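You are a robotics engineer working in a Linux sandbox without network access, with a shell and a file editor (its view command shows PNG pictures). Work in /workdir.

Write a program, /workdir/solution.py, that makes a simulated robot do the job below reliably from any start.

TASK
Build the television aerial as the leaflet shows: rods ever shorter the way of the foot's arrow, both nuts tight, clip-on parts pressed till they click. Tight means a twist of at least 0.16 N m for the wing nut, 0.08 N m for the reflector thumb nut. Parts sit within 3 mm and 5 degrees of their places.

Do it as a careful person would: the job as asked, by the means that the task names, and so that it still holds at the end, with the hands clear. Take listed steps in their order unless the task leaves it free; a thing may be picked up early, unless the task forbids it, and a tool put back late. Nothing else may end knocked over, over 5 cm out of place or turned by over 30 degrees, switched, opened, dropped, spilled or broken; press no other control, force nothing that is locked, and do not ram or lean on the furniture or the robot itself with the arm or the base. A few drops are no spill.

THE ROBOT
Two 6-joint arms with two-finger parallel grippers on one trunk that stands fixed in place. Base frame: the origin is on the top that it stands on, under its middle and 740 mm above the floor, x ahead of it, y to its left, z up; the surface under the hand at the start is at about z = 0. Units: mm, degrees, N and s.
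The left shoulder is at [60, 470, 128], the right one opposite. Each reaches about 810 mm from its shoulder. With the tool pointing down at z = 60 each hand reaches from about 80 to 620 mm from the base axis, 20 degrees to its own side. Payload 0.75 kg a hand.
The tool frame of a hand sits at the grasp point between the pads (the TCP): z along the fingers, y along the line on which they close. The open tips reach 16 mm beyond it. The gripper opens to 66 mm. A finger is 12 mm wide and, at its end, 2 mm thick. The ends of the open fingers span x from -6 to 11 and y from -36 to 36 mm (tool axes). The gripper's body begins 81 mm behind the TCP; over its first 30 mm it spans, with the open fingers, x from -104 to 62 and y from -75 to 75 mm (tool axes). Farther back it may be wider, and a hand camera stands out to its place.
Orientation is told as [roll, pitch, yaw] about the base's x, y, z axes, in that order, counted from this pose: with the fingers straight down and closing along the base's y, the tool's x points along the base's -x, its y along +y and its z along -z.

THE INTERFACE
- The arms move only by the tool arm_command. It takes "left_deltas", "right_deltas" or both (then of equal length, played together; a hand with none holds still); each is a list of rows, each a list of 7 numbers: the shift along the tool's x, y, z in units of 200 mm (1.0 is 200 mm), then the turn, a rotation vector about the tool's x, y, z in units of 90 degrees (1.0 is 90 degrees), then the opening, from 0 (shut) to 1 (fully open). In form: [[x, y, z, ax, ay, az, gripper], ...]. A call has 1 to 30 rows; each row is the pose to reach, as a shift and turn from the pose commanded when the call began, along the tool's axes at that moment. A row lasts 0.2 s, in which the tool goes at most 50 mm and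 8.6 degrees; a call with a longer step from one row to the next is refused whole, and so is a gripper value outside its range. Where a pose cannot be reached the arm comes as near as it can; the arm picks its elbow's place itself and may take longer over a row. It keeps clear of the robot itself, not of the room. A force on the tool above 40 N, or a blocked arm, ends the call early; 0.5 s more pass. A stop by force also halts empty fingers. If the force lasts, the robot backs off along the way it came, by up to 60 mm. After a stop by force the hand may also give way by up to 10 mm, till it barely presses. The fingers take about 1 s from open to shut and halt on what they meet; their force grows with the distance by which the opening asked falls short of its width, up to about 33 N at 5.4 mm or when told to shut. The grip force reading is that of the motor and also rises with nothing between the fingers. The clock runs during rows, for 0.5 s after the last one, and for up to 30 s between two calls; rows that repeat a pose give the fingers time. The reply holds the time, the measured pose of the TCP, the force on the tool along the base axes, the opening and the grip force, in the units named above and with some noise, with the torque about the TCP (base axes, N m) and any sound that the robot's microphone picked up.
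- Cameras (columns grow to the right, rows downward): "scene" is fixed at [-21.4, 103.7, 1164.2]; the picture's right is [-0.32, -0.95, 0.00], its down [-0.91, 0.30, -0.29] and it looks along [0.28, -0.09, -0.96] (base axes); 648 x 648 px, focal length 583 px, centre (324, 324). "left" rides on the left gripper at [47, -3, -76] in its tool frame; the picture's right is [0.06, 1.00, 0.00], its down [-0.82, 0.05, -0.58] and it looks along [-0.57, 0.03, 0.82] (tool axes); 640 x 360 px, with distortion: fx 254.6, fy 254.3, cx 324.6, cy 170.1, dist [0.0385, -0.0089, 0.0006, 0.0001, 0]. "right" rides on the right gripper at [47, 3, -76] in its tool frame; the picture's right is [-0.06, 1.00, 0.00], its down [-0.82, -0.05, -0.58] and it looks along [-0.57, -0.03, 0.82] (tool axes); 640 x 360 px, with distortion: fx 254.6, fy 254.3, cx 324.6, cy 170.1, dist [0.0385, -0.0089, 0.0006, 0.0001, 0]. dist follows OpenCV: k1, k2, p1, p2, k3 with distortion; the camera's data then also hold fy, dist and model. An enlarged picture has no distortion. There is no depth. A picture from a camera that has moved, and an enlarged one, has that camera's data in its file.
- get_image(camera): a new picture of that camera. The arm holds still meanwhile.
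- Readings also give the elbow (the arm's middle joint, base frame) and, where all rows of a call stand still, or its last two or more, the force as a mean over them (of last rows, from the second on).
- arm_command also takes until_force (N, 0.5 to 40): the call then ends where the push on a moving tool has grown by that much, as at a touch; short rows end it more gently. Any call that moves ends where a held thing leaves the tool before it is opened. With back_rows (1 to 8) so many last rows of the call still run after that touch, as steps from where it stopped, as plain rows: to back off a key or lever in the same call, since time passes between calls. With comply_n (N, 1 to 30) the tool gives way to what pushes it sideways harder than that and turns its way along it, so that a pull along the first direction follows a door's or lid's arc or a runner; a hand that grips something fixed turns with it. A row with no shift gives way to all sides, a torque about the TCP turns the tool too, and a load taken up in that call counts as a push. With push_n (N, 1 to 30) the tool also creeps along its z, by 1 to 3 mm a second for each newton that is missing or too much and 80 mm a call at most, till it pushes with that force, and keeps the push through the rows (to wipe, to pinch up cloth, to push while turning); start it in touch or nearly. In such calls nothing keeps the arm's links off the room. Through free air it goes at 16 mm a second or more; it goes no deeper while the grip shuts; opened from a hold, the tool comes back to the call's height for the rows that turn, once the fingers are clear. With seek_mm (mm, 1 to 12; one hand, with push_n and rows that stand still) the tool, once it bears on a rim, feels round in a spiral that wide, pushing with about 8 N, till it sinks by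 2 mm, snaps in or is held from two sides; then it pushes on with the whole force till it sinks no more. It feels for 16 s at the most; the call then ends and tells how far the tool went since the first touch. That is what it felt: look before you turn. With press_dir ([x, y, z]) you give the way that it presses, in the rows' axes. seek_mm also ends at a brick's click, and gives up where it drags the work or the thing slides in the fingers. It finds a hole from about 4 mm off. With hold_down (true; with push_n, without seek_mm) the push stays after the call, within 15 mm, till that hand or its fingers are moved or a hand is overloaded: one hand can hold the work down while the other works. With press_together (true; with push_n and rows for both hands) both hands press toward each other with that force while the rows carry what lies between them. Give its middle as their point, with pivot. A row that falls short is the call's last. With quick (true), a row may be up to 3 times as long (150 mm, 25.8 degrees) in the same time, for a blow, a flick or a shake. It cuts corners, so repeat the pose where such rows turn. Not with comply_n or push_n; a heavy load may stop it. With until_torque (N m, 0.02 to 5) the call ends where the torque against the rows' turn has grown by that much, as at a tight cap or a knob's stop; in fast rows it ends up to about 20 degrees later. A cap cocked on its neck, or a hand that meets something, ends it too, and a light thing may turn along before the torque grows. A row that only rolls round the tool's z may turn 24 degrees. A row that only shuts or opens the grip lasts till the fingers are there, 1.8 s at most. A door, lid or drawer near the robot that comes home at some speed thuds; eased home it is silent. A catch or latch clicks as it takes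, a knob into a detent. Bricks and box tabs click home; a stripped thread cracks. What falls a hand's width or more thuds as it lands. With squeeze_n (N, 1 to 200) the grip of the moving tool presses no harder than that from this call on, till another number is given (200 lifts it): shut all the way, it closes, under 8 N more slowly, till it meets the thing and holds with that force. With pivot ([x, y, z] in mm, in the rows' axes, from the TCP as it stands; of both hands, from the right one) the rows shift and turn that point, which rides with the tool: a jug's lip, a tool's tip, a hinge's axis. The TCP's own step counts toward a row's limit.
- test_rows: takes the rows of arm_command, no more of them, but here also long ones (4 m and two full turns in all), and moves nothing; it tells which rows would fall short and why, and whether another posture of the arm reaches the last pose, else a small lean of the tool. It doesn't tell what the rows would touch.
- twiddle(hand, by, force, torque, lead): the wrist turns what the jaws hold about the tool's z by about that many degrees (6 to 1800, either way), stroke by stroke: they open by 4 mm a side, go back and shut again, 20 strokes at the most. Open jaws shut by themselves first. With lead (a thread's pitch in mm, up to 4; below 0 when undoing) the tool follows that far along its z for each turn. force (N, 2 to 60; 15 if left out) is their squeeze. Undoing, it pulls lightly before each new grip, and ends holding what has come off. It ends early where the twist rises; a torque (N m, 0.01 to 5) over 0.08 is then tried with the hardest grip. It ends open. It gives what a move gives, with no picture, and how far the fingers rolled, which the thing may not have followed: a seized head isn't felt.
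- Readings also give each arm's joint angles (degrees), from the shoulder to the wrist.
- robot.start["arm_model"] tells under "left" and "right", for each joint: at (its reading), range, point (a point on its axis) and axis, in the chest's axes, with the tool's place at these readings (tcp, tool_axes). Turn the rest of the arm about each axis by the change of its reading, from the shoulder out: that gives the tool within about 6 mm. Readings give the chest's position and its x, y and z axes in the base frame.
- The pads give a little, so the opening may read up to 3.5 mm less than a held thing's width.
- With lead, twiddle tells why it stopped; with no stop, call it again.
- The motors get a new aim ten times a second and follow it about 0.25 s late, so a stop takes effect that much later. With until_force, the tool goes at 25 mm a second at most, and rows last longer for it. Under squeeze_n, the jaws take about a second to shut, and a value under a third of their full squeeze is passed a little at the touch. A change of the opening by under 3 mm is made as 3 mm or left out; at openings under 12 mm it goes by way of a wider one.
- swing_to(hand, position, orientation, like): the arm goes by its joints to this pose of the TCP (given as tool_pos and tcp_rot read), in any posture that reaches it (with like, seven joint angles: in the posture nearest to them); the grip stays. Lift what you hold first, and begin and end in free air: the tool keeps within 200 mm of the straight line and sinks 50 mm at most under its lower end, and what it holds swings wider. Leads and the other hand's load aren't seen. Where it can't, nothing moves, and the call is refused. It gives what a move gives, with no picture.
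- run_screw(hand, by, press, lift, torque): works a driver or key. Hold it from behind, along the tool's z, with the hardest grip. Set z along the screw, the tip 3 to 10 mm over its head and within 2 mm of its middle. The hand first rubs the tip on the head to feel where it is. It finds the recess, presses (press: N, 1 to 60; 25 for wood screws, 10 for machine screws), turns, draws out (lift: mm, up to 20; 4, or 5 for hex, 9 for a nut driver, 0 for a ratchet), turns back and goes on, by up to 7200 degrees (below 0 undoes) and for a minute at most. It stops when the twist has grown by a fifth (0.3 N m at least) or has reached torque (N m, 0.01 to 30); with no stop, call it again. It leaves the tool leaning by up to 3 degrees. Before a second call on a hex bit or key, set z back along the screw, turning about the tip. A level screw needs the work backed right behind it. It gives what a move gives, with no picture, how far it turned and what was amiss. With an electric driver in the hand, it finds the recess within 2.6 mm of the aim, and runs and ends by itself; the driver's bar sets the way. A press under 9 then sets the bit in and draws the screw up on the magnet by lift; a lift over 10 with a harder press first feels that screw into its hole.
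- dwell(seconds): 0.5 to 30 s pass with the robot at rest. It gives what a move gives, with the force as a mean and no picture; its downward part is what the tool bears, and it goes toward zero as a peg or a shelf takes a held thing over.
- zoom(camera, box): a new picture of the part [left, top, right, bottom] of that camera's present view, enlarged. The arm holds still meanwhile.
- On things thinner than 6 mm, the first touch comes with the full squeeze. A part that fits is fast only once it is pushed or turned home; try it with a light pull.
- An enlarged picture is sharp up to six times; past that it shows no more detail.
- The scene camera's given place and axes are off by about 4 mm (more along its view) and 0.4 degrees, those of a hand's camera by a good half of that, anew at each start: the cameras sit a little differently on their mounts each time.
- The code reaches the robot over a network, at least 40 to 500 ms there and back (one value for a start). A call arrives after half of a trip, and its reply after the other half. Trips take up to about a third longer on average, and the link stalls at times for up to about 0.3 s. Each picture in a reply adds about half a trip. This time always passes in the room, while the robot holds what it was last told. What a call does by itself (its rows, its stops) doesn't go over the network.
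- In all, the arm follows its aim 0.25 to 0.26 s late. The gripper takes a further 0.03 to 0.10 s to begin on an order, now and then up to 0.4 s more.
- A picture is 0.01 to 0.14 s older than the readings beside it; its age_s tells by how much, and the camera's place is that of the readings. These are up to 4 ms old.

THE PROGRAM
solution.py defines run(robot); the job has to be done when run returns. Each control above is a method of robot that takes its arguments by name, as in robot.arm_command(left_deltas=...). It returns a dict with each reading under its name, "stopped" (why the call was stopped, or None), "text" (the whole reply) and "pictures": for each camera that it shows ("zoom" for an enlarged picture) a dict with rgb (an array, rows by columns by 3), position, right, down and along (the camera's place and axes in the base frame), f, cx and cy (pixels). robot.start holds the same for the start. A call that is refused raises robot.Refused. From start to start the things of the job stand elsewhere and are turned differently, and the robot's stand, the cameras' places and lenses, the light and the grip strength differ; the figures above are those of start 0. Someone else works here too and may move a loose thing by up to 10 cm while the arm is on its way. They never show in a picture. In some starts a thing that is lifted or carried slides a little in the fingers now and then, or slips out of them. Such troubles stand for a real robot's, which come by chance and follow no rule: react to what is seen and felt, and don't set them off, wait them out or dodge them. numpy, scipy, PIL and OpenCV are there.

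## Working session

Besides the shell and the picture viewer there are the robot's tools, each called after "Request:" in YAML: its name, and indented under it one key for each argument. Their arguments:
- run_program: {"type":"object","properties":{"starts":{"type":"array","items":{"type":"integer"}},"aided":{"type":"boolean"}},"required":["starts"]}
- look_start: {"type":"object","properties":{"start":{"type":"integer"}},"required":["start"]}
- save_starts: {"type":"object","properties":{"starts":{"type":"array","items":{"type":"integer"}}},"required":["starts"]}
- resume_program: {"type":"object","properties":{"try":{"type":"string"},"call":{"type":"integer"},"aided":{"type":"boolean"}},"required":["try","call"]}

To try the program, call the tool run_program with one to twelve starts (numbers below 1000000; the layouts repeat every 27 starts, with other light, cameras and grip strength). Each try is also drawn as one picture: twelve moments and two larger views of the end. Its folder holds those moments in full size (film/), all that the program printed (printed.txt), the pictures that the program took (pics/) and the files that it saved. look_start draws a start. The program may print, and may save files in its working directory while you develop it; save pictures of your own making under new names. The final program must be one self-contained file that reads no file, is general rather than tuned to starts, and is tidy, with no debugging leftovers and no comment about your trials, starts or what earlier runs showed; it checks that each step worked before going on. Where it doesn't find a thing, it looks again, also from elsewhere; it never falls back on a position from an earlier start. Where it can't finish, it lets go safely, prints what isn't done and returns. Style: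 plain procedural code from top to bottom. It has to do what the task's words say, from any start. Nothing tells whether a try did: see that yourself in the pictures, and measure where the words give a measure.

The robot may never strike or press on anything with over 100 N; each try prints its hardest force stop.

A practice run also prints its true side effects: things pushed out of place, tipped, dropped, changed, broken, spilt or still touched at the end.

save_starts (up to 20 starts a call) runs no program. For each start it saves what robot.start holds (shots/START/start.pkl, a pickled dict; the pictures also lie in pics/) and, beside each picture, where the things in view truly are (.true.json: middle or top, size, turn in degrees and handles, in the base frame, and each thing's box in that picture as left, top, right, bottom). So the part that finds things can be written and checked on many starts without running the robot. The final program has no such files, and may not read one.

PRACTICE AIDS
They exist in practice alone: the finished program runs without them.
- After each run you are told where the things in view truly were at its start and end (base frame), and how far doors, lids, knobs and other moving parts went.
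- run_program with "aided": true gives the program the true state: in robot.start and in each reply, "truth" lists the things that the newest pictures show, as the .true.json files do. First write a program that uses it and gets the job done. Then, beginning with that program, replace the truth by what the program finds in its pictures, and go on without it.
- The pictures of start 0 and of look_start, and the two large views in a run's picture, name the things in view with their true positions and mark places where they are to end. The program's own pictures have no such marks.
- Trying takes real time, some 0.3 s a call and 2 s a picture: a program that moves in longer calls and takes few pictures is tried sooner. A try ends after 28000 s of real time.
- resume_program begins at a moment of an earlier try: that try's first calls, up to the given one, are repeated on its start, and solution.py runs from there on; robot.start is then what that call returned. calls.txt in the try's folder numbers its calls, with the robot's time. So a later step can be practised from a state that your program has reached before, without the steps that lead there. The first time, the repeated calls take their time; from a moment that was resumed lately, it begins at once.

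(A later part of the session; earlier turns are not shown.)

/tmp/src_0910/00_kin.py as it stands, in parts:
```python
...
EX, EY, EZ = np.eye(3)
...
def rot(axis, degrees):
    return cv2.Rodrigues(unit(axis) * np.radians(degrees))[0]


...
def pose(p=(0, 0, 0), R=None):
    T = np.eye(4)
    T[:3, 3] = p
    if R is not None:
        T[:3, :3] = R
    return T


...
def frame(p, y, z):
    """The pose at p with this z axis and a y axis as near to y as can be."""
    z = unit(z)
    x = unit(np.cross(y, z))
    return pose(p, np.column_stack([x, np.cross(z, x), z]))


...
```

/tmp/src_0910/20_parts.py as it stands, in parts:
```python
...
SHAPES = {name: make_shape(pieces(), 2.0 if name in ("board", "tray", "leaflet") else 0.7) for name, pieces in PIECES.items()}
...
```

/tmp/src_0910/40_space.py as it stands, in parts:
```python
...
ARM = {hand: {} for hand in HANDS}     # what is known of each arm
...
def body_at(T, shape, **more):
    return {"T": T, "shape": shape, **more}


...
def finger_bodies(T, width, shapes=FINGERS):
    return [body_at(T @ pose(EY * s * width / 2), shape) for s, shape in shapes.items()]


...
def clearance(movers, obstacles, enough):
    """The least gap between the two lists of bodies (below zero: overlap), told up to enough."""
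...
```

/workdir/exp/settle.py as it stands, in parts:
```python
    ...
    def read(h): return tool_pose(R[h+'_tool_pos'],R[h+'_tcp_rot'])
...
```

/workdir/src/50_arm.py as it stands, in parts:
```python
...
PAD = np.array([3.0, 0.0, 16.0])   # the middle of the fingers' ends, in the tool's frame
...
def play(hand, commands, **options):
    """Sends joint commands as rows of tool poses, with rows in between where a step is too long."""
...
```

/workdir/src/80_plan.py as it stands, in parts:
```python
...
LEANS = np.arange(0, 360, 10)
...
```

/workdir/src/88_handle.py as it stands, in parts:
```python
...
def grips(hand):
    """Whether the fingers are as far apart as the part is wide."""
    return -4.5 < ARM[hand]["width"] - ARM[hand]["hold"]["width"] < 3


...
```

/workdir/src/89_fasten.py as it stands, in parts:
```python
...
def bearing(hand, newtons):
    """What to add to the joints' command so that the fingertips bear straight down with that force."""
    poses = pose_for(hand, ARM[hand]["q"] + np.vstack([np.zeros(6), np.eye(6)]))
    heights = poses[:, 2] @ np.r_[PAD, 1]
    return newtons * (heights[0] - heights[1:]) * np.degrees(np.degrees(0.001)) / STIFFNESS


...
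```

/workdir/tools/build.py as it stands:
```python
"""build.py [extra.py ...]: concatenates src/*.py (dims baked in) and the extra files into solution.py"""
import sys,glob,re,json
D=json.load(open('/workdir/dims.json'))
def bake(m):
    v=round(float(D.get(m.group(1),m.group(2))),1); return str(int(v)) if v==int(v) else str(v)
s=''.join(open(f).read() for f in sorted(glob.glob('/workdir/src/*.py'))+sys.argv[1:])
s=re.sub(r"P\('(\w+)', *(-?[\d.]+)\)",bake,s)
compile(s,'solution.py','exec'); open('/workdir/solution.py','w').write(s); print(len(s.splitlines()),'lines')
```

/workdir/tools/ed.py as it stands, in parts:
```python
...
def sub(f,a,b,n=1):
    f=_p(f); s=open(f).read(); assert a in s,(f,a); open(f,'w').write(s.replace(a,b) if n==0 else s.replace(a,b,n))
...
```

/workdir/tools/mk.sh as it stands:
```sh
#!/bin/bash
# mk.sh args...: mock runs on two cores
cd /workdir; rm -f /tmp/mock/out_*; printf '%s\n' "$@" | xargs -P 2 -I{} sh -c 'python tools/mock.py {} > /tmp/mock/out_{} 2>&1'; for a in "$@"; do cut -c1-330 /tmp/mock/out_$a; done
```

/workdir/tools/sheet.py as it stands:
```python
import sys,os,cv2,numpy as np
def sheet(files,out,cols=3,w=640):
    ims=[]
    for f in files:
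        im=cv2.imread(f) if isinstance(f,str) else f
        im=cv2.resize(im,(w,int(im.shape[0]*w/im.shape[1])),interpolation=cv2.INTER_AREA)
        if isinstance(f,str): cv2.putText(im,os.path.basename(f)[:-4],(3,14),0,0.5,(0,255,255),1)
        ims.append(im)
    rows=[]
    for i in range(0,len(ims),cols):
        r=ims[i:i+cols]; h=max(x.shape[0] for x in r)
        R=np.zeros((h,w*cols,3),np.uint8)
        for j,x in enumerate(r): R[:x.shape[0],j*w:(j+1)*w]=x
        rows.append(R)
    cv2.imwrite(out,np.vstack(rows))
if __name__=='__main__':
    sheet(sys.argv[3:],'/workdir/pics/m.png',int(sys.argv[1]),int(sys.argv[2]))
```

```bash
cd /workdir; cat src/89_fasten.py src/90_job.py; cat exp/harness.py exp/x1.py
```

```text
# ---------------------------------------------------------------- pressing home and screwing down

CLICKING = ("mast", "dipole", "lid", "cap", *RODS)
NUTS = {"wing nut": 0.8, "thumb nut": 0.7}   # the pitch of each one's thread
# For turning a nut or pushing on a part: how high over its place the fingertips start, and how far apart they are.
TOUCHES = {"wing nut": (3.5, 46), "thumb nut": (6.5, 23), "mast": (101, 24), "boom": (4, 56), "dipole": (12, 4),
           "lid": (8, 26), "cap": (23, 4), **{colour: (18, 4) for colour in RODS}}


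def bearing(hand, newtons):
    """What to add to the joints' command so that the fingertips bear straight down with that force."""
    poses = pose_for(hand, ARM[hand]["q"] + np.vstack([np.zeros(6), np.eye(6)]))
    heights = poses[:, 2] @ np.r_[PAD, 1]
    return newtons * (heights[0] - heights[1:]) * np.degrees(np.degrees(0.001)) / STIFFNESS


def clicks_due(name):
    """How many clicks are still to come in this step: its part's own, and one for each part that has popped off."""
    return (name in CLICKING) + RIG["heard"].count("pop") - RIG["heard"].count("snap")


def press(hand, name):
    """Bears down ever harder till there is a click, and eases off to a light touch, lest the part be pulled off again.

    With the part in the fingers it stops short of the force limit, and of pushing them down along the part."""
    arm, due, top = ARM[hand], clicks_due(name), pad_point(hand)[2]
    touching = command_for(hand, arm["q"], np.tanh(30 * bearing(hand, 1)))
    for newtons in range(6, 31 if arm["held"] else 39, 4):
        if clicks_due(name) < due or arm["held"] and (np.linalg.norm(arm["force"]) > 29 or top - pad_point(hand)[2] > 8):
            break
        play(hand, [touching + bearing(hand, newtons + rise) for rise in (-2, 0, 0)])
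    arm["goal"] = arm["q"]
    play(hand, list(np.linspace(arm["sent"], touching, 4)[1:]))


def swivelled(hand, q, degrees, point):
    """The posture with the hand rolled clockwise, in which the wrist keeps a point of the tool where it is at q."""
    rolled = q + np.eye(6)[5] * SIDE[hand] * degrees
    at = pose_for(hand, np.vstack([q, rolled, rolled + np.eye(6)[3:5]]))[:, :3] @ np.r_[point, 1]
    rolled[3:5] += np.linalg.lstsq((at[2:] - at[1]).T, at[0] - at[1])[0]
    return rolled


def swivel(hand, degrees, point, newtons=0):
    """Rolls the hand about a point between its pads, bearing down meanwhile; shoulder and elbow stay as they are."""
    arm = ARM[hand]
    postures = [swivelled(hand, arm["goal"], angle, point) for angle in np.linspace(0, degrees, int(abs(degrees) / 16) + 2)[1:]]
    ahead, arm["goal"] = arm["sent"] - arm["goal"], postures[-1]
    commands = [q + ahead + bearing(hand, newtons) for q in postures]
    play(hand, commands + [postures[-1] + ahead] * (newtons > 0), quick=True)


def touching_poses(name, stroke):
    """Hands and poses of the tool over a fitted part's place from which it can roll through the stroke, the best first."""
    height, opening = TOUCHES[name]
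    place, obstacles, any_way = place_of(name), standing(name) + fixtures(), name in ROUND or opening < 10
    wings = np.degrees(rotvec(inv(place) @ WORLD[name]["T"])[2]) if name in NUTS else 90
    yaws = range(0, 360, 15) if any_way else wings + np.array([0, 180, -12, 12, 168, 192])
    leans = [(0, 0), *itertools.product(range(4, 25 if any_way else 9, 4), range(0, 360, 30))]
    holds = np.array([pose(height * EZ, rot(rot(EZ, azimuth) @ EX, lean) @ rot(EZ, yaw) @ FINGERS_DOWN) @ pose(-PAD)
                      for lean, azimuth in leans for yaw in yaws])
    rolls = pose(PAD) @ joint_turn(2, np.linspace(0, stroke, 7)) @ pose(-PAD)
    strokes = holds[:, None] @ rolls
    slant = np.degrees(np.arccos(-holds[:, 2, 2])) + 100 * np.abs(strokes[:, :, 2, 1]).max(1)
    options = []
    for hand in HANDS:
        qs = joints_for(hand, place @ strokes)
        room = np.minimum(joint_room(qs).min(1), joint_room(joints_for(hand, drawn_back(place @ holds))))
        for i in np.flatnonzero((room > 0.5) & (np.abs(qs[:, -1, 5] - qs[:, 0, 5]) < stroke + 30)):
            options.append((slant[i] + np.maximum(12 - room[i], 0) + np.linalg.norm(pad_point(hand) - place[:3, 3]) / 15, hand, i))
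    for _, hand, i in sorted(options):
        if all(hand_fits(hand, place @ T, opening, obstacles, 1.0, 3) for T in strokes[i, [0, 6, 3, 1, 5, 2, 4]]):
            yield hand, holds[i]


def reach_part(name, stroke):
    """Brings a hand's fingertips round a nut or over a part, while the other hand watches. Gives that hand, or None."""
    height, opening = TOUCHES[name]
    for hand, hold in itertools.islice(touching_poses(name, stroke), 8):
        set_fingers(hand, min(max(opening, 23), ARM[hand]["opening"]))
        if try_travel(hand, drawn_back(place_of(name) @ hold), 100):
            aim, tool = apply(place_of(name), height * EZ), place_of(name) @ hold
            set_fingers(hand, max(opening, 23))
            ARM[hand]["among"] = opening
            coming = finger_bodies(tool, FULL_WIDTH) + [body_at(tool, TURNING_PALM)]
            station(OTHER[hand], aim, [WORLD[name], WORLD[STEPS[name][0]]], coming)
            observe(close_views(aim), search=4)
            set_fingers(hand, opening)
            settle(hand, place_of(name) @ hold, (2, 2, 1.5) if name in NUTS else (1.3, 1.3, 3))
            return hand
    return None


def seat_height(name):
    return WORLD[name]["seat"][2, 3] - STEPS[name][1][2]


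def turn_nut(name, degrees, stroke, pace, squeeze, firm):
    """Turns a nut stroke by stroke, by so many degrees or till the twist has been firm in two grips out of three.

    Gives the twist in N m that it has borne in two of the last grips."""
    hand, point, angle, peaks = reach_part(name, stroke), PAD - 4 * EZ, 0, [0, 0, 0]
    if hand is None:
        raise Trouble(f"no hand can turn the {name}")
    arm, body, opening = ARM[hand], WORLD[name], TOUCHES[name][1]
    while degrees > 0 and np.median(peaks[-3:]) < firm:
        set_fingers(hand, opening, squeeze_n=200)
        if angle > stroke - 24:
            swivel(hand, -angle, point)
            angle = 0
        if np.abs(settle(hand, pose_for(hand, arm["goal"]), (2.5, 2.5, 1.7))).max() > 2.8:
            break
        set_fingers(hand, 0, squeeze_n=squeeze)
        peaks.append(0)
        while angle < stroke and peaks[-1] < firm and 8 < arm["width"] < 19:
            step = min(pace if peaks[-2] < firm else 12, stroke - angle)
            swivel(hand, step, point, 4 * (seat_height(name) > STEPS[name][3] - 3))
            angle, degrees, peaks[-1] = angle + step, degrees - step, max(peaks[-1], -arm["torque"] @ arm["T"][:3, 2])
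            height = max(seat_height(name) - NUTS[name] * step / 360, 0)
            body["seat"] = pose(STEPS[name][1] + height * EZ, body["seat"][:3, :3] @ rot(EZ, -step))
        if not 8 < arm["width"] < 19:
            break
    let_go(hand, opening)
    return sorted(peaks[-6:])[-2]


def best_start(name, views, starts, mm, degrees):
    """Fits a part that is on the aerial from each of these poses on, and keeps the one that the views bear out best."""
    body, results = WORLD[name], []
    for start in starts:
        body["T"] = start
        fit(views, [body], [body], [tie(None, body, mm, degrees)], WORLD.values(), rounds=(10, 6, 4), most=120)
        results.append(dict(body))
    body.update(max(results, key=lambda result: result["support"] * min(result["seen"] / 60, 1)))


def measure_seat(name, astray):
    """Measures how a part that has been put on stands to its place; one that may be astray is sought further round it."""
    body, parent = WORLD[name], WORLD[STEPS[name][0]]
    views = close_views(apply(place_of(name), STEPS[name][3] * EZ))
    body["T"] = parent["T"] @ body["seat"]
    observe(views, name, search=4)
    seated, yaws = parent["T"] @ pose(STEPS[name][1], body["seat"][:3, :3]), range(0, 180, 15) if name == "wing nut" else [0]
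    starts = [body["T"]] + [seated @ pose(height * EZ, rot(EZ, yaw)) for yaw in yaws for height in (0, 2.5, 5)]
    best_start(name, views, starts, 1.2, (2, 2, 8))
    if astray and body["support"] < 0.7:
        dice, tilt = np.random.default_rng(len(POOR_EYES)), min(12, 400 / body["shape"]["radius"])
        starts = [body["T"]] + [seated @ pose((x, 0, 1)) for x in range(-36, 37, 2)]
        starts += [seated @ pose(dice.uniform(0, STEPS[name][3] + 2) * EZ) @ small_pose(
            dice.normal(size=6) * [3, 3, 0, tilt, tilt, 60 if name == "wing nut" else tilt]) for _ in range(60)]
        best_start(name, views, starts, 6, 15)
    body["seat"] = inv(parent["T"]) @ body["T"]
    observe(views, name)
    body["seat"] = inv(parent["T"]) @ body["T"]
    return inv(place_of(name)) @ like_before(name, body["T"], place_of(name))


def look_again_at(name):
    for hand in HANDS:
        station(hand, apply(place_of(name), STEPS[name][3] * EZ), [WORLD[name], WORLD[STEPS[name][0]]])
    return measure_seat(name, True)


def found_on_aerial(name):
    """Looks for a lost part round its place on the aerial."""
    if STEPS[name][0] not in FITTED:
        return False
    WORLD[name] = body_at(place_of(name), SHAPES[name], seat=pose(STEPS[name][1]))
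    FITTED.append(name)
    try:
        look_again_at(name)
    finally:
        FITTED.remove(name)
        body = WORLD.pop(name)
    if body["support"] > 0.55:
        WORLD[name] = body
    return name in WORLD


def sits_well(name, error, highest):
    body, askew = WORLD[name], np.degrees(np.linalg.norm(rotvec(error)[:2 if STEPS[name][2] < 180 else 3]))
    return body["support"] > 0.55 and np.hypot(*error[:2, 3]) < 2.4 and error[2, 3] < highest and askew < 4 + 50 / body["shape"]["radius"]


def check_seat(name, highest):
    """Gives how high a part sits over its place. If that is too high, or it is askew or gone, it counts as loose again."""
    body, seat = WORLD[name], WORLD[name]["seat"]
    error = measure_seat(name, False)
    if not sits_well(name, error, highest):
        body["seat"] = seat
        take_stock()
        error = look_again_at(name)
    if sits_well(name, error, highest):
        return error[2, 3]
    FITTED.remove(name)
    if body["support"] <= 0.55:
        WORLD[name] = body_at(laid_down(body["T"], body["shape"], middle(body) + EZ), body["shape"])
    raise Trouble(f"the {name} does not sit in its place")


def tighten(name):
    """The thumb nut is run down in long, light strokes that lean past the reflector, and then made tight in short ones."""
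    entry, height = STEPS[name][3], seat_height(name)
    if name == "wing nut":
        tight = turn_nut(name, 3600, 180, 45, 200, 0.36) > 0.3
    else:
        if height > 0.7:
            turn_nut(name, 360 * (height + 0.3) / NUTS[name], 80, 80, 12, np.inf)
            height = check_seat(name, entry + 1)
        tight = height < 1.0 and turn_nut(name, 360, 32, 16, 200, 0.2) > 0.145
    if check_seat(name, entry + 1) > 1.0 or not tight:
        raise Trouble(f"the {name} is not tight")


def press_home(name):
    """While a click is due, pushes from above on the step's part, and then on those that may have popped off."""
    for part in [name, name] + FITTED[-2::-1] * ("pop" in RIG["heard"]):
        if clicks_due(name) > 0 and part in TOUCHES and part not in NUTS and (hand := reach_part(part, 0)):
            move(hand, shifted(pose_for(hand, ARM[hand]["goal"]), -8 * EZ), 1.5, free=False)
            press(hand, name)
            let_go(hand, TOUCHES[part][1])
            set_fingers(hand, max(TOUCHES[part][1], 23))
    if name in CLICKING and RIG["heard"].rfind("snap") <= RIG["heard"].rfind("pop"):
        FITTED.remove(name)
        raise Trouble(f"the {name} does not click")


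def fit_part(name):
    stop = fetch(name, True)
    hand, entry = stop["hold"]["hand"], STEPS[name][3]
    turn = round(np.degrees(rotvec(inv(place_of(name)) @ stop["T"])[2]) / 30) * 30
    forget_trim(hand)
    travel(hand, beside_place(hand, turn))
    check_grip(hand)
    watch(hand, turn)
    lower_into_place(hand, turn, entry - 0.75 if name in NUTS else 4.0)
    if name in CLICKING and name not in SOFT:
        press(hand, name)
    height = offset(name, turn)[2, 3] if name in NUTS else 0
    FITTED.append(name)
    WORLD[name].update(seat=pose(STEPS[name][1] + height * EZ, rot(EZ, turn if name in ("boom", "wing nut") else 0)), group="aerial")
    let_go(hand, stop["opening"])
    check_seat(name, entry + 1 if name in NUTS else 4.0 if name in CLICKING else 2.0)


# ---------------------------------------------------------------- the job

SETBACKS = (Trouble, ArithmeticError, LookupError, ValueError)


def attempt(what, step, *arguments):
    """Tells whether the step has worked; if not, prints why."""
    try:
        step(*arguments)
    except (*SETBACKS, RIG["robot"].Refused) as trouble:
        print(f"{what}: {trouble}")
        return False
    return True


def set_down_here(hand):
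    """The last resort: lowers what is held till it stands on something, and lets go."""
    arm = ARM[hand]
    if arm["held"]:
        body = WORLD[arm["held"]]
        things = standing() + fixtures()
        drops = np.arange(0, lowest(body), 2.0)
        drop = next((mm for mm in drops if clearance([body_at(shifted(body["T"], -mm * EZ), body["shape"])], things, 1) < 1), lowest(body))
        attempt("setting down", farthest_move, hand, -drop * EZ, 3.0)
        let_go(hand, arm["width"] + 10)


def empty_hands():
    for hand in HANDS:
        if not any(attempt("putting back", empty_hand, hand) for _ in range(3)):
            attempt("letting go", set_down_here, hand)


def do_step(name, tries):
    if tries:
        take_stock()
    else:
        RIG["heard"] = ""
    if name not in FITTED:
        for other in shut_in_by(name) if tries < 3 else ():
            put_aside(other)
        fit_part(name)
    if name in NUTS:
        tighten(name)
    press_home(name)


def build():
    """Goes through the leaflet's steps, each till it has worked. Gives the parts that are not done."""
    to_do = list(STEPS)
    while to_do:
        for tries in range(8):
            if attempt(to_do[0], do_step, to_do[0], tries):
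                break
            empty_hands()
        else:
            break
        to_do.pop(0)
    return to_do


def prepare():
    WORLD.clear()
    survey()
    for name in missing():
        if name not in WORLD:
            search(name)
    WORLD["foot"]["group"] = "aerial"


def run(robot):
    connect(robot)
    to_do = build() if any(attempt("survey", prepare) for _ in range(3)) else list(STEPS)
    for hand in HANDS:
        attempt("going to rest", rest, hand)
    print("Not done: " + ", ".join(to_do) if to_do else "The aerial is built.")


# ================= development harness (not part of the final program)
import pickle, time, traceback, os, json, sys, functools
np.set_printoptions(precision=2, suppress=True, linewidth=200)
DEV = {"n": 0, "pic": 0}
LOG = open("log.txt", "w", buffering=1)
def log(*a): print(f"[{DEV['n']}]", *a, file=LOG)
TAPE = open("tape.pkl", "wb")
def keep(x): pickle.dump(x, TAPE); TAPE.flush()
def state():
    return dict(n=DEV["n"], world={k: {a: b for a, b in v.items() if a != "shape"} for k, v in WORLD.items()}, arm=ARM, scene={"T": SCENE["T"]},
                light=LIGHT, rejected=REJECTED, fitted=FITTED, heard=RIG['heard'], poor=POOR_EYES, shunned=SHUNNED)
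_zoom, _make_view = zoom, make_view
def zoom(camera, box): r = _zoom(camera, box); r["call"] = DEV["n"]; return r
def make_view(picture, camera): return dict(_make_view(picture, camera), call=picture.get("call"))
class Proxy:
    def __init__(s, robot): s.r = robot; s.start = robot.start; s.Refused = robot.Refused
    def __getattr__(s, name):
        def call(**k):
            DEV["n"] += 1
            try: r = getattr(s.r, name)(**k)
            except s.Refused as x: keep(("reply", DEV["n"], name, None)); log("   ! refused", name, str(x)[:150]); raise
            keep(("reply", DEV["n"], name, {a: b for a, b in r.items() if a not in ("pictures", "text")}))
            if name not in ("zoom", "get_image"):
                extra = {a: b for a, b in r.items() if not a.startswith(("left_", "right_", "chest", "left joints", "right joints", "every")) and a not in ("text", "pictures", "clock", "truth") and b}
                if extra: log("   !", name, str(extra)[:90 if name == "test_rows" else 600])
                DEV["text"] = r["text"]
            return r
        return call
def checkpoint(label):
    pickle.dump(dict(state(), scene=SCENE), open(f"ck_{label}.pkl".replace(" ", "_"), "wb"))
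    log("checkpoint", label)
def restore(path, robot):
    d = pickle.load(open(path, "rb")); RIG["robot"] = robot
    WORLD.clear(); WORLD.update({k: dict(v, shape=SHAPES[k]) for k, v in d["world"].items()})
    for h in HANDS: ARM[h].clear(); ARM[h].update({"among": None, "hold": None, **d["arm"][h]})
    SCENE.update(d["scene"]); LIGHT.update(d["light"]); REJECTED[:] = d["rejected"]; FITTED[:] = d["fitted"]; DEV["n"] = d["n"]; RIG["heard"] = d.get("heard", ""); POOR_EYES[:] = d.get("poor", [])
def drawn(view, bodies):
    im = (255 * (np.clip(view["image"][..., ::-1], 0, 255) / 255.) ** 0.7).astype(np.uint8).copy()
    for b in bodies:
        if shows(view, b):
            for u, v in np.round(outline(view, b, list(WORLD.values()), 1200)[1]).astype(int): im[v, u] = (255, 0, 255)
    return im
def brief(v):
    if isinstance(v, np.ndarray) and v.shape == (4, 4): return f"T{v[:3,3].round(1)}"
    if isinstance(v, dict) and "last" in v: return f"leg({brief(v['from'])} -> {brief(v['to'])} last {v['last']})"
    if isinstance(v, dict) and "opening" in v:
        T = v["T"] @ v["hold"]["T"]
        return f"{v['hold']['hand']} w{v['hold']['width']}/{v['opening']:.0f} at {v['T'][:3,3].round()} lean {np.degrees(np.arccos(-T[2,2])):.0f} up {v['T'][2,2]:.1f} out {v['out'][2]:.0f} q{joint_room(joints_for(v['hold']['hand'], T)):.0f}"
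    if isinstance(v, dict): return "{..}"
    if isinstance(v, (list, tuple)) and len(v) and isinstance(v[0], (dict, np.ndarray)): return f"[{len(v)}]"
    return str(np.round(v, 2) if isinstance(v, (float, np.ndarray)) else v)
def traced(name):
    f = globals()[name]
    def g(*a, **k):
        if name in ("inspect", "search", "plan", "take_stock", "reach_part", "do_step"): keep(("enter", DEV["n"], name, a, state()))
        log(">", name, *map(brief, a), *(f"{x}={brief(y)}" for x, y in k.items()))
        try: r = f(*a, **k)
        except Trouble as e: log("<", name, "TROUBLE", e); raise
        if r is not None: log("<", name, brief(r))
        return r
    globals()[name] = g
_observe = observe
def observe(views, loose=None, search=0.0):
    for b in WORLD.values(): b["seen"] = 0
    old = {k: b["T"] for k, b in WORLD.items()}; tools = {h: ARM[h]["T"] for h in HANDS}; grips = {h: ARM[h].get("grip") for h in HANDS}
    keep(("observe", DEV["n"], [(v.get("call"), {a: v["camera"][a] for a in ("T", "hand", "q")}) for v in views], loose, search, state()))
    DEV["tried"] = []; weakest = _observe(views, loose, search)
    hands = sorted({v["camera"]["hand"] for v in views})
    log("  observe", f"Q{weakest:.2f}", "/".join(DEV["tried"]) if len(DEV["tried"]) > 1 else "", " ".join(f"{h} d{ARM[h]['T'][:3,3]-tools[h][:3,3]}/{gap(tools[h],ARM[h]['T'])[1]:.1f}" for h in hands),
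        " ".join(f"{k}:{b['support']:.2f}x{b['seen']}" for k, b in WORLD.items() if b["seen"] and (k == loose or k in FITTED and len(hands) == 2 or any(k == ARM[h]["held"] for h in hands))),
        f"moved {middle(WORLD[loose])-apply(old[loose],SHAPES[loose]['centre'])}/{gap(old[loose],WORLD[loose]['T'])[1]:.1f}" if loose else "")
    for h in hands:
        if ARM[h]["held"]:
            n = ARM[h]["held"]; e = ARM[h]["grip"] @ ARM[h]["hold"]["T"]
            log("     grip", apply(e, PAD) - PAD, np.degrees(rotvec(e)), "width", ARM[h]["width"])
    ims = [cv2.resize(drawn(v, WORLD.values()), (640, 358)) for v in views][:4]
    ims += [ims[0] * 0] * (len(ims) % 2)
    cv2.imwrite(f"o{DEV['n']:04d}.jpg", np.vstack([np.hstack(ims[i:i + 2]) for i in range(0, len(ims), 2)]))
    return weakest
_supports = supports
def supports(*a): r = _supports(*a); DEV["tried"].append(f"{100 * min(r):.0f}"); return r
_settle = settle
def settle(hand, T, within, free=True):
    n = DEV["n"]; r = _settle(hand, T, within, free)
    if DEV["n"] > n: log("  settle", DEV["n"] - n, "calls, miss", r, f"{gap(T, ARM[hand]['T'])[1]:.1f} bias", ARM[hand]["bias"], "F", ARM[hand]["force"])
    return r
_recognise = recognise
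def recognise(views, name, *a, **k):
    r = _recognise(views, name, *a, **k)
    if r and k.get("also"): log("  recognise", name, {x: round(float(r[x]), 2) for x in ("score", "support", "colour", "shown")}, "off", np.round(gap(r["T"], k["also"][0]), 1))
    return r
_offset = offset
def offset(name, turn):
    r = _offset(name, turn); log("  offset", name, r[:3, 3], np.degrees(rotvec(r))); return r
def finish():
    checkpoint("end")
    log("cpu", round(time.process_time())); print("calls", DEV["n"], "cpu", round(time.process_time()))
for _n in "inspect search plan pick_up put_down put_aside take_stock let_go lower_into_place press turn_nut reach_part do_step explored_route found_on_aerial".split(): traced(_n)
_travel_to_any = travel_to_any
def travel_to_any(hand, poses):
    r = _travel_to_any(hand, poses)
    if not r: log("  NOWHERE", sys._getframe(1).f_code.co_name, hand)
    return r
_measure_seat = measure_seat
def measure_seat(name, astray):
    r = _measure_seat(name, astray); log("  SEAT", name, astray, r[:3, 3], np.degrees(rotvec(r)), f"{WORLD[name]['support']:.2f}"); return r
_follow_aerial = follow_aerial
def follow_aerial(view):
    T = WORLD["foot"]["T"]; _follow_aerial(view); log("  AERIAL moved", np.round(gap(T, WORLD["foot"]["T"]), 1), f"{WORLD['foot']['matched']:.2f}")
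_play = play
def play(hand, commands, **options):
    _play(hand, commands, **options)
    who = sys._getframe(1).f_code.co_name; a = ARM[hand]
    if who == "press": log("    press F", a["force"], "z", pad_point(hand).round(1), "w", a["width"])
    if who == "swivel" and a["opening"] == 0: DEV.setdefault("tw", []).append(f"{-a['torque'] @ a['T'][:3, 2]:.2f}"); DEV["w"] = a["width"]
    if who == "swivel" and a["opening"] > 0 and len(DEV.get("tw", [])) > 17: log("    twist", *DEV.pop("tw"), "pad", pad_point(hand).round(1), DEV["w"])
_let_go = let_go
def let_go(hand, opening):
    if DEV.get("tw"): log("    twist", *DEV.pop("tw"), "pad", pad_point(hand).round(1))
    _let_go(hand, opening)
def attempt(what, step, *arguments):
    try:
        step(*arguments)
    except Exception as trouble:
        log("FAILED", what, trouble); print(f"[{DEV['n']}] {what}: {trouble}")
        if not isinstance(trouble, Trouble): traceback.print_exc(limit=-2); traceback.print_exc(file=LOG)
        DEV["fails"] = DEV.get("fails", 0) + 1; checkpoint(f"fail{DEV['fails']}")
        if DEV["fails"] > DEV.get("most", 9): raise KeyboardInterrupt
        return False
    if step in (do_step, prepare) and not (what == 'survey' and len(FITTED) > 1): checkpoint(what); DEV.setdefault("done", []).append(what)
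    if what == DEV.get("last"): raise KeyboardInterrupt
    return True
_run = run
def run(robot):
    global connect, prepare, do_step
    if os.path.exists("/workdir/resume.txt"):
        connect = lambda robot: restore(open("/workdir/resume.txt").read().strip(), robot)
        prepare = lambda: None
        step = do_step
        do_step = lambda name, tries: None if name in FITTED and not (name in NUTS and name == FITTED[-1] and (tries or DEV.get("retighten"))) else step(name, tries)
    try: _run(Proxy(robot))
    except KeyboardInterrupt: print("given up after", FITTED[-1])
    finish()
DEV["most"] = 8
```

```bash
cd /workdir; diff -r /tmp/src_0910 src; cat tools/ed.py; cat tools/lg.sh
```

```text
diff -r /tmp/src_0910/50_arm.py src/50_arm.py
50a51,56
> def forget_trim(hand):
>     """Drops the correction that the camera has given to the hand's pose: it holds only near where it was measured."""
>     ARM[hand]["trim"] = np.eye(4)
>     update_pose(hand)
> 
> 
285,286c291
<         arm["trim"] = np.eye(4)
<         update_pose(hand)
---
>         forget_trim(hand)
diff -r /tmp/src_0910/70_find.py src/70_find.py
107,109c107,109
< def laid_down(T, shape, eye):
<     """The pose moved along the line of sight till the shape rests on what is under it."""
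<     points = apply(T, shape["probes"])
---
> def laid_down(T, shape, eye, reach=np.inf):
>     """The pose moved along the line of sight till the shape, or so much of it round its middle, rests on what is under it."""
>     points = apply(T, shape["probes"][np.linalg.norm(shape["probes"] - shape["centre"], axis=1) < reach])
diff -r /tmp/src_0910/80_plan.py src/80_plan.py
17c17,18
<            + [((0, 0, z), EX, 35.5, 1.5, -1) for z in (9, 12.5)] + [((0, 0, 7), EZ, 14, bite, -1) for bite in (3.3, 1, -1.5)],
---
>            + [((0, 0, z), EX, 35.5, 1.5, -1) for z in (9, 12.5)] + [((0, 0, 5.5), EZ, 11.5, bite, -1) for bite in (2, 0.5, -1.5)]
>            + [((0, 0, 3), rot(EZ, yaw) @ EY, 13.8, 2, -1) for yaw in (-40, -20, 20, 40)],
262a264,265
>     for hand in HANDS:
>         forget_trim(hand)
diff -r /tmp/src_0910/85_measure.py src/85_measure.py
68a69,71
>     if loose and len(cameras) == 1:
>         body = WORLD[loose]
>         body["T"] = max(body["T"], laid_down(body["T"], body["shape"], views[0]["camera"]["T"][:3, 3], 25), key=lambda T: T[2, 3])
142c145
<         if first["support"] > body["support"] + 0.12:
---
>         if first["support"] > body["support"] + (0.12 if small else -0.03):
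diff -r /tmp/src_0910/88_handle.py src/88_handle.py
143c143,144
<             options.append((seen_share(hand, T, arm["width"], points, load + [WORLD[n] for n in FITTED]) - mm / 250, T))
---
>             seen = seen_share(hand, T, arm["width"], points, load + [WORLD[n] for n in FITTED])
>             options.append((seen - mm / 250 - max(12 - joint_room(joints_for(hand, T)), 0) / 20, T))
diff -r /tmp/src_0910/89_fasten.py src/89_fasten.py
46,47c46,47
< def swivel(hand, degrees, point):
<     """Rolls the hand about a point between its pads; shoulder and elbow stay as they are."""
---
> def swivel(hand, degrees, point, newtons=0):
>     """Rolls the hand about a point between its pads, bearing down meanwhile; shoulder and elbow stay as they are."""
51c51,52
<     play(hand, [q + ahead for q in postures], quick=True)
---
>     commands = [q + ahead + bearing(hand, newtons) for q in postures]
>     play(hand, commands + [postures[-1] + ahead] * (newtons > 0), quick=True)
118c119
<             swivel(hand, step, point)
---
>             swivel(hand, step, point, 4 * (seat_height(name) > STEPS[name][3] - 3))
211c212
<         tight = height < 1.0 and turn_nut(name, 360, 24, 24, 200, 0.18) > 0.15
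---
>         tight = height < 1.0 and turn_nut(name, 360, 32, 16, 200, 0.2) > 0.145
232a234
>     forget_trim(hand)
import os
def _p(f): return f if os.path.exists(f) else f'/workdir/src/{f}.py'
def sub(f,a,b,n=1):
    f=_p(f); s=open(f).read(); assert a in s,(f,a); open(f,'w').write(s.replace(a,b) if n==0 else s.replace(a,b,n))
def cut(f,a,b,new):
    f=_p(f); s=open(f).read(); i=s.index(a); j=s.index(b,i) if b else len(s); open(f,'w').write(s[:i]+new+s[j:])
#!/bin/bash
# lg.sh run from [to]: compact log
awk -v a=${2:-0} -v b=${3:-999999} '{ if (match($0,/^\[[0-9]+\]/)) n=substr($0,2,RLENGTH-2)+0; if (n>=a && n<=b) print }' /workdir/runs/$1/log.txt | grep -v "${X:-test_rows}" | grep -v "! [a-z_]* {.stops so far" | sed -E 's/(board|leaflet|tray):[0-9.x]+ //g; s/ +/ /g' | cut -c1-${W:-170}
```

```bash
cd /workdir; cat tools/dev.py; cat > /tmp/t1.py <<'E'
import sys; sys.path.insert(0,'/workdir/tools')
from dev import *
part=[body_at(np.eye(4),SHAPES["wing nut"])]
for z,w in ((7,14),(6.5,13),(6.2,12.5),(6,12),(5.5,11.5)):
  for bite in (3.3,2,1,0,-1.5):
    ok=[]
    for lean in LEANS:
        along=rot(EZ,lean)@EY
        T=frame((0,0,z),EZ,along)@pose(bite*EZ-PAD)
        if all(clearance(finger_bodies(T @ pose(-back * EZ), w + 5), part, 1) >= 1 for back in (0, 8, 20)): ok.append(int(lean))
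    print(z,w,bite,ok)
E
python /tmp/t1.py
```

```text
import sys,os,json,pickle,glob,time
sys.path.insert(0,'/workdir/tools')
from sheet import sheet
DIMS=json.load(open('/workdir/dims.json')) if os.path.exists('/workdir/dims.json') else {}
USED={}
def P(name,v):
    v=DIMS.get(name,v); USED[name]=v; return v
for _f in sorted(glob.glob('/workdir/src/*.py')): exec(compile(open(_f).read(),_f,'exec'))
np.set_printoptions(precision=2,suppress=True,linewidth=200)
def draw(view,bodies,others=(),gamma=0.7,most=1500):
    im=(255*(np.clip(view['image'][...,::-1],0,255)/255.)**gamma).astype(np.uint8).copy()
    for b in bodies:
        i,px,n,d=outline(view,b,list(bodies)+list(others),most)
        for u,v in np.round(px).astype(int): im[v,u]=(255,0,255)
    return im
7 14 3.3 [0, 10, 170, 180, 190, 350]
7 14 2 [0, 10, 20, 160, 170, 180, 190, 200, 350]
7 14 1 [0, 10, 20, 170, 180, 190, 200, 210, 350]
7 14 0 [0, 10, 20, 160, 170, 180, 190, 200, 210, 340, 350]
7 14 -1.5 [0, 10, 20, 160, 170, 180, 190, 200, 210, 340, 350]
6.5 13 3.3 [0, 10, 170, 180, 190, 350]
6.5 13 2 [0, 10, 20, 180, 190, 200]
6.5 13 1 [0, 10, 170, 180, 190, 350]
6.5 13 0 [0, 10, 20, 160, 170, 180, 190, 200, 340, 350]
6.5 13 -1.5 [0, 10, 20, 160, 170, 180, 190, 200, 210, 340, 350]
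6.2 12.5 3.3 [0, 10, 180, 190]
6.2 12.5 2 [0, 10, 180, 190]
6.2 12.5 1 [0, 10, 170, 180, 190, 350]
6.2 12.5 0 [0, 10, 20, 170, 180, 190, 200, 350]
6.2 12.5 -1.5 [0, 10, 20, 170, 180, 190, 200, 210, 350]
6 12 3.3 [0, 10, 180, 190]
6 12 2 [0, 180]
6 12 1 [0, 10, 180, 190]
6 12 0 [0, 10, 20, 170, 180, 190, 200, 350]
6 12 -1.5 [0, 10, 20, 170, 180, 190, 200, 210, 350]
5.5 11.5 3.3 []
5.5 11.5 2 []
5.5 11.5 1 [10, 180, 190]
5.5 11.5 0 [0, 10, 180, 190, 200]
5.5 11.5 -1.5 [0, 10, 170, 180, 190, 200]
```

```bash
cd /workdir; python - <<'E'
import sys; sys.path.insert(0,'tools')
from ed import *
sub('80_plan','[((0, 0, 5.5), EZ, 11.5, bite, -1) for bite in (2, 0.5, -1.5)]','[((0, 0, 7), EZ, 14, bite, -1) for bite in (3.3, 1, -1.5)]')
sub('88_handle','return -4.5 < ARM','return -6.2 < ARM')
E
tools/mk.sh 0 6 13 17 2>&1 | tail -30
```

```text
Traceback (most recent call last):
  File "/workdir/src/89_fasten.py", line 119, in turn_nut
    swivel(hand, step, point, 4 * (seat_height(name) > STEPS[name][3] - 3))
    ~~~~~~^^^^^^^^^^^^^^^^^^^^^^^^^^^^^^^^^^^^^^^^^^^^^^^^^^^^^^^^^^^^^^^^^
  File "/workdir/src/89_fasten.py", line 52, in swivel
    play(hand, commands + [postures[-1] + ahead] * (newtons > 0), quick=True)
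                          ~~~~~~~~~~~~~~~~~~~~~~~^~~~~~~~~~~~~~~
TypeError: can't multiply sequence by non-int of type 'numpy.bool'
Traceback (most recent call last):
  File "/workdir/src/89_fasten.py", line 119, in turn_nut
    swivel(hand, step, point, 4 * (seat_height(name) > STEPS[name][3] - 3))
    ~~~~~~^^^^^^^^^^^^^^^^^^^^^^^^^^^^^^^^^^^^^^^^^^^^^^^^^^^^^^^^^^^^^^^^^
  File "/workdir/src/89_fasten.py", line 52, in swivel
    play(hand, commands + [postures[-1] + ahead] * (newtons > 0), quick=True)
                          ~~~~~~~~~~~~~~~~~~~~~~~^~~~~~~~~~~~~~~
TypeError: can't multiply sequence by non-int of type 'numpy.bool'
Traceback (most recent call last):
  File "/workdir/src/89_fasten.py", line 119, in turn_nut
    swivel(hand, step, point, 4 * (seat_height(name) > STEPS[name][3] - 3))
    ~~~~~~^^^^^^^^^^^^^^^^^^^^^^^^^^^^^^^^^^^^^^^^^^^^^^^^^^^^^^^^^^^^^^^^^
  File "/workdir/src/89_fasten.py", line 52, in swivel
    play(hand, commands + [postures[-1] + ahead] * (newtons > 0), quick=True)
                          ~~~~~~~~~~~~~~~~~~~~~~~^~~~~~~~~~~~~~~
TypeError: can't multiply sequence by non-int of type 'numpy.bool'
[198] wing nut: can't multiply sequence by non-int of type 'numpy.bool'
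[212] wing nut: can't multiply sequence by non-int of type 'numpy.bool'
[226] wing nut: can't multiply sequence by non-int of type 'numpy.bool'
[240] wing nut: can't multiply sequence by non-int of type 'numpy.bool'
given up after wing nut
calls 240 cpu 25 picks 6 aside [] nowhere [] explored 0 hits {}
```

```bash
cd /workdir; python - <<'E'
import sys; sys.path.insert(0,'tools')
from ed import *
sub('89_fasten','''    commands = [q + ahead + bearing(hand, newtons) for q in postures]
    play(hand, commands + [postures[-1] + ahead] * (newtons > 0), quick=True)''','''    commands = [q + ahead + bearing(hand, newtons) for q in postures]
    play(hand, commands + ([postures[-1] + ahead] if newtons else []), quick=True)''')
E
tools/mk.sh 0 6 13 17 2>&1 | tail -30
```

```text
--- 0
calls 771 cpu 66 picks 20 aside ['lid'] nowhere [] explored 0 hits {}
--- 6
calls 772 cpu 72 picks 21 aside [] nowhere [] explored 0 hits {}
--- 13
calls 783 cpu 68 picks 21 aside [] nowhere [] explored 0 hits {}
--- 17
calls 756 cpu 73 picks 20 aside [] nowhere [] explored 2 hits {}
```

```bash
cd /workdir; rm -f resume.txt; python tools/build.py exp/harness.py exp/x1.py; cp -r src /tmp/src_1050; python -c "import ast;ast.parse(open('solution.py').read())"; wc solution.py
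```

```text
2804 lines
  2804  18737 143727 solution.py
```

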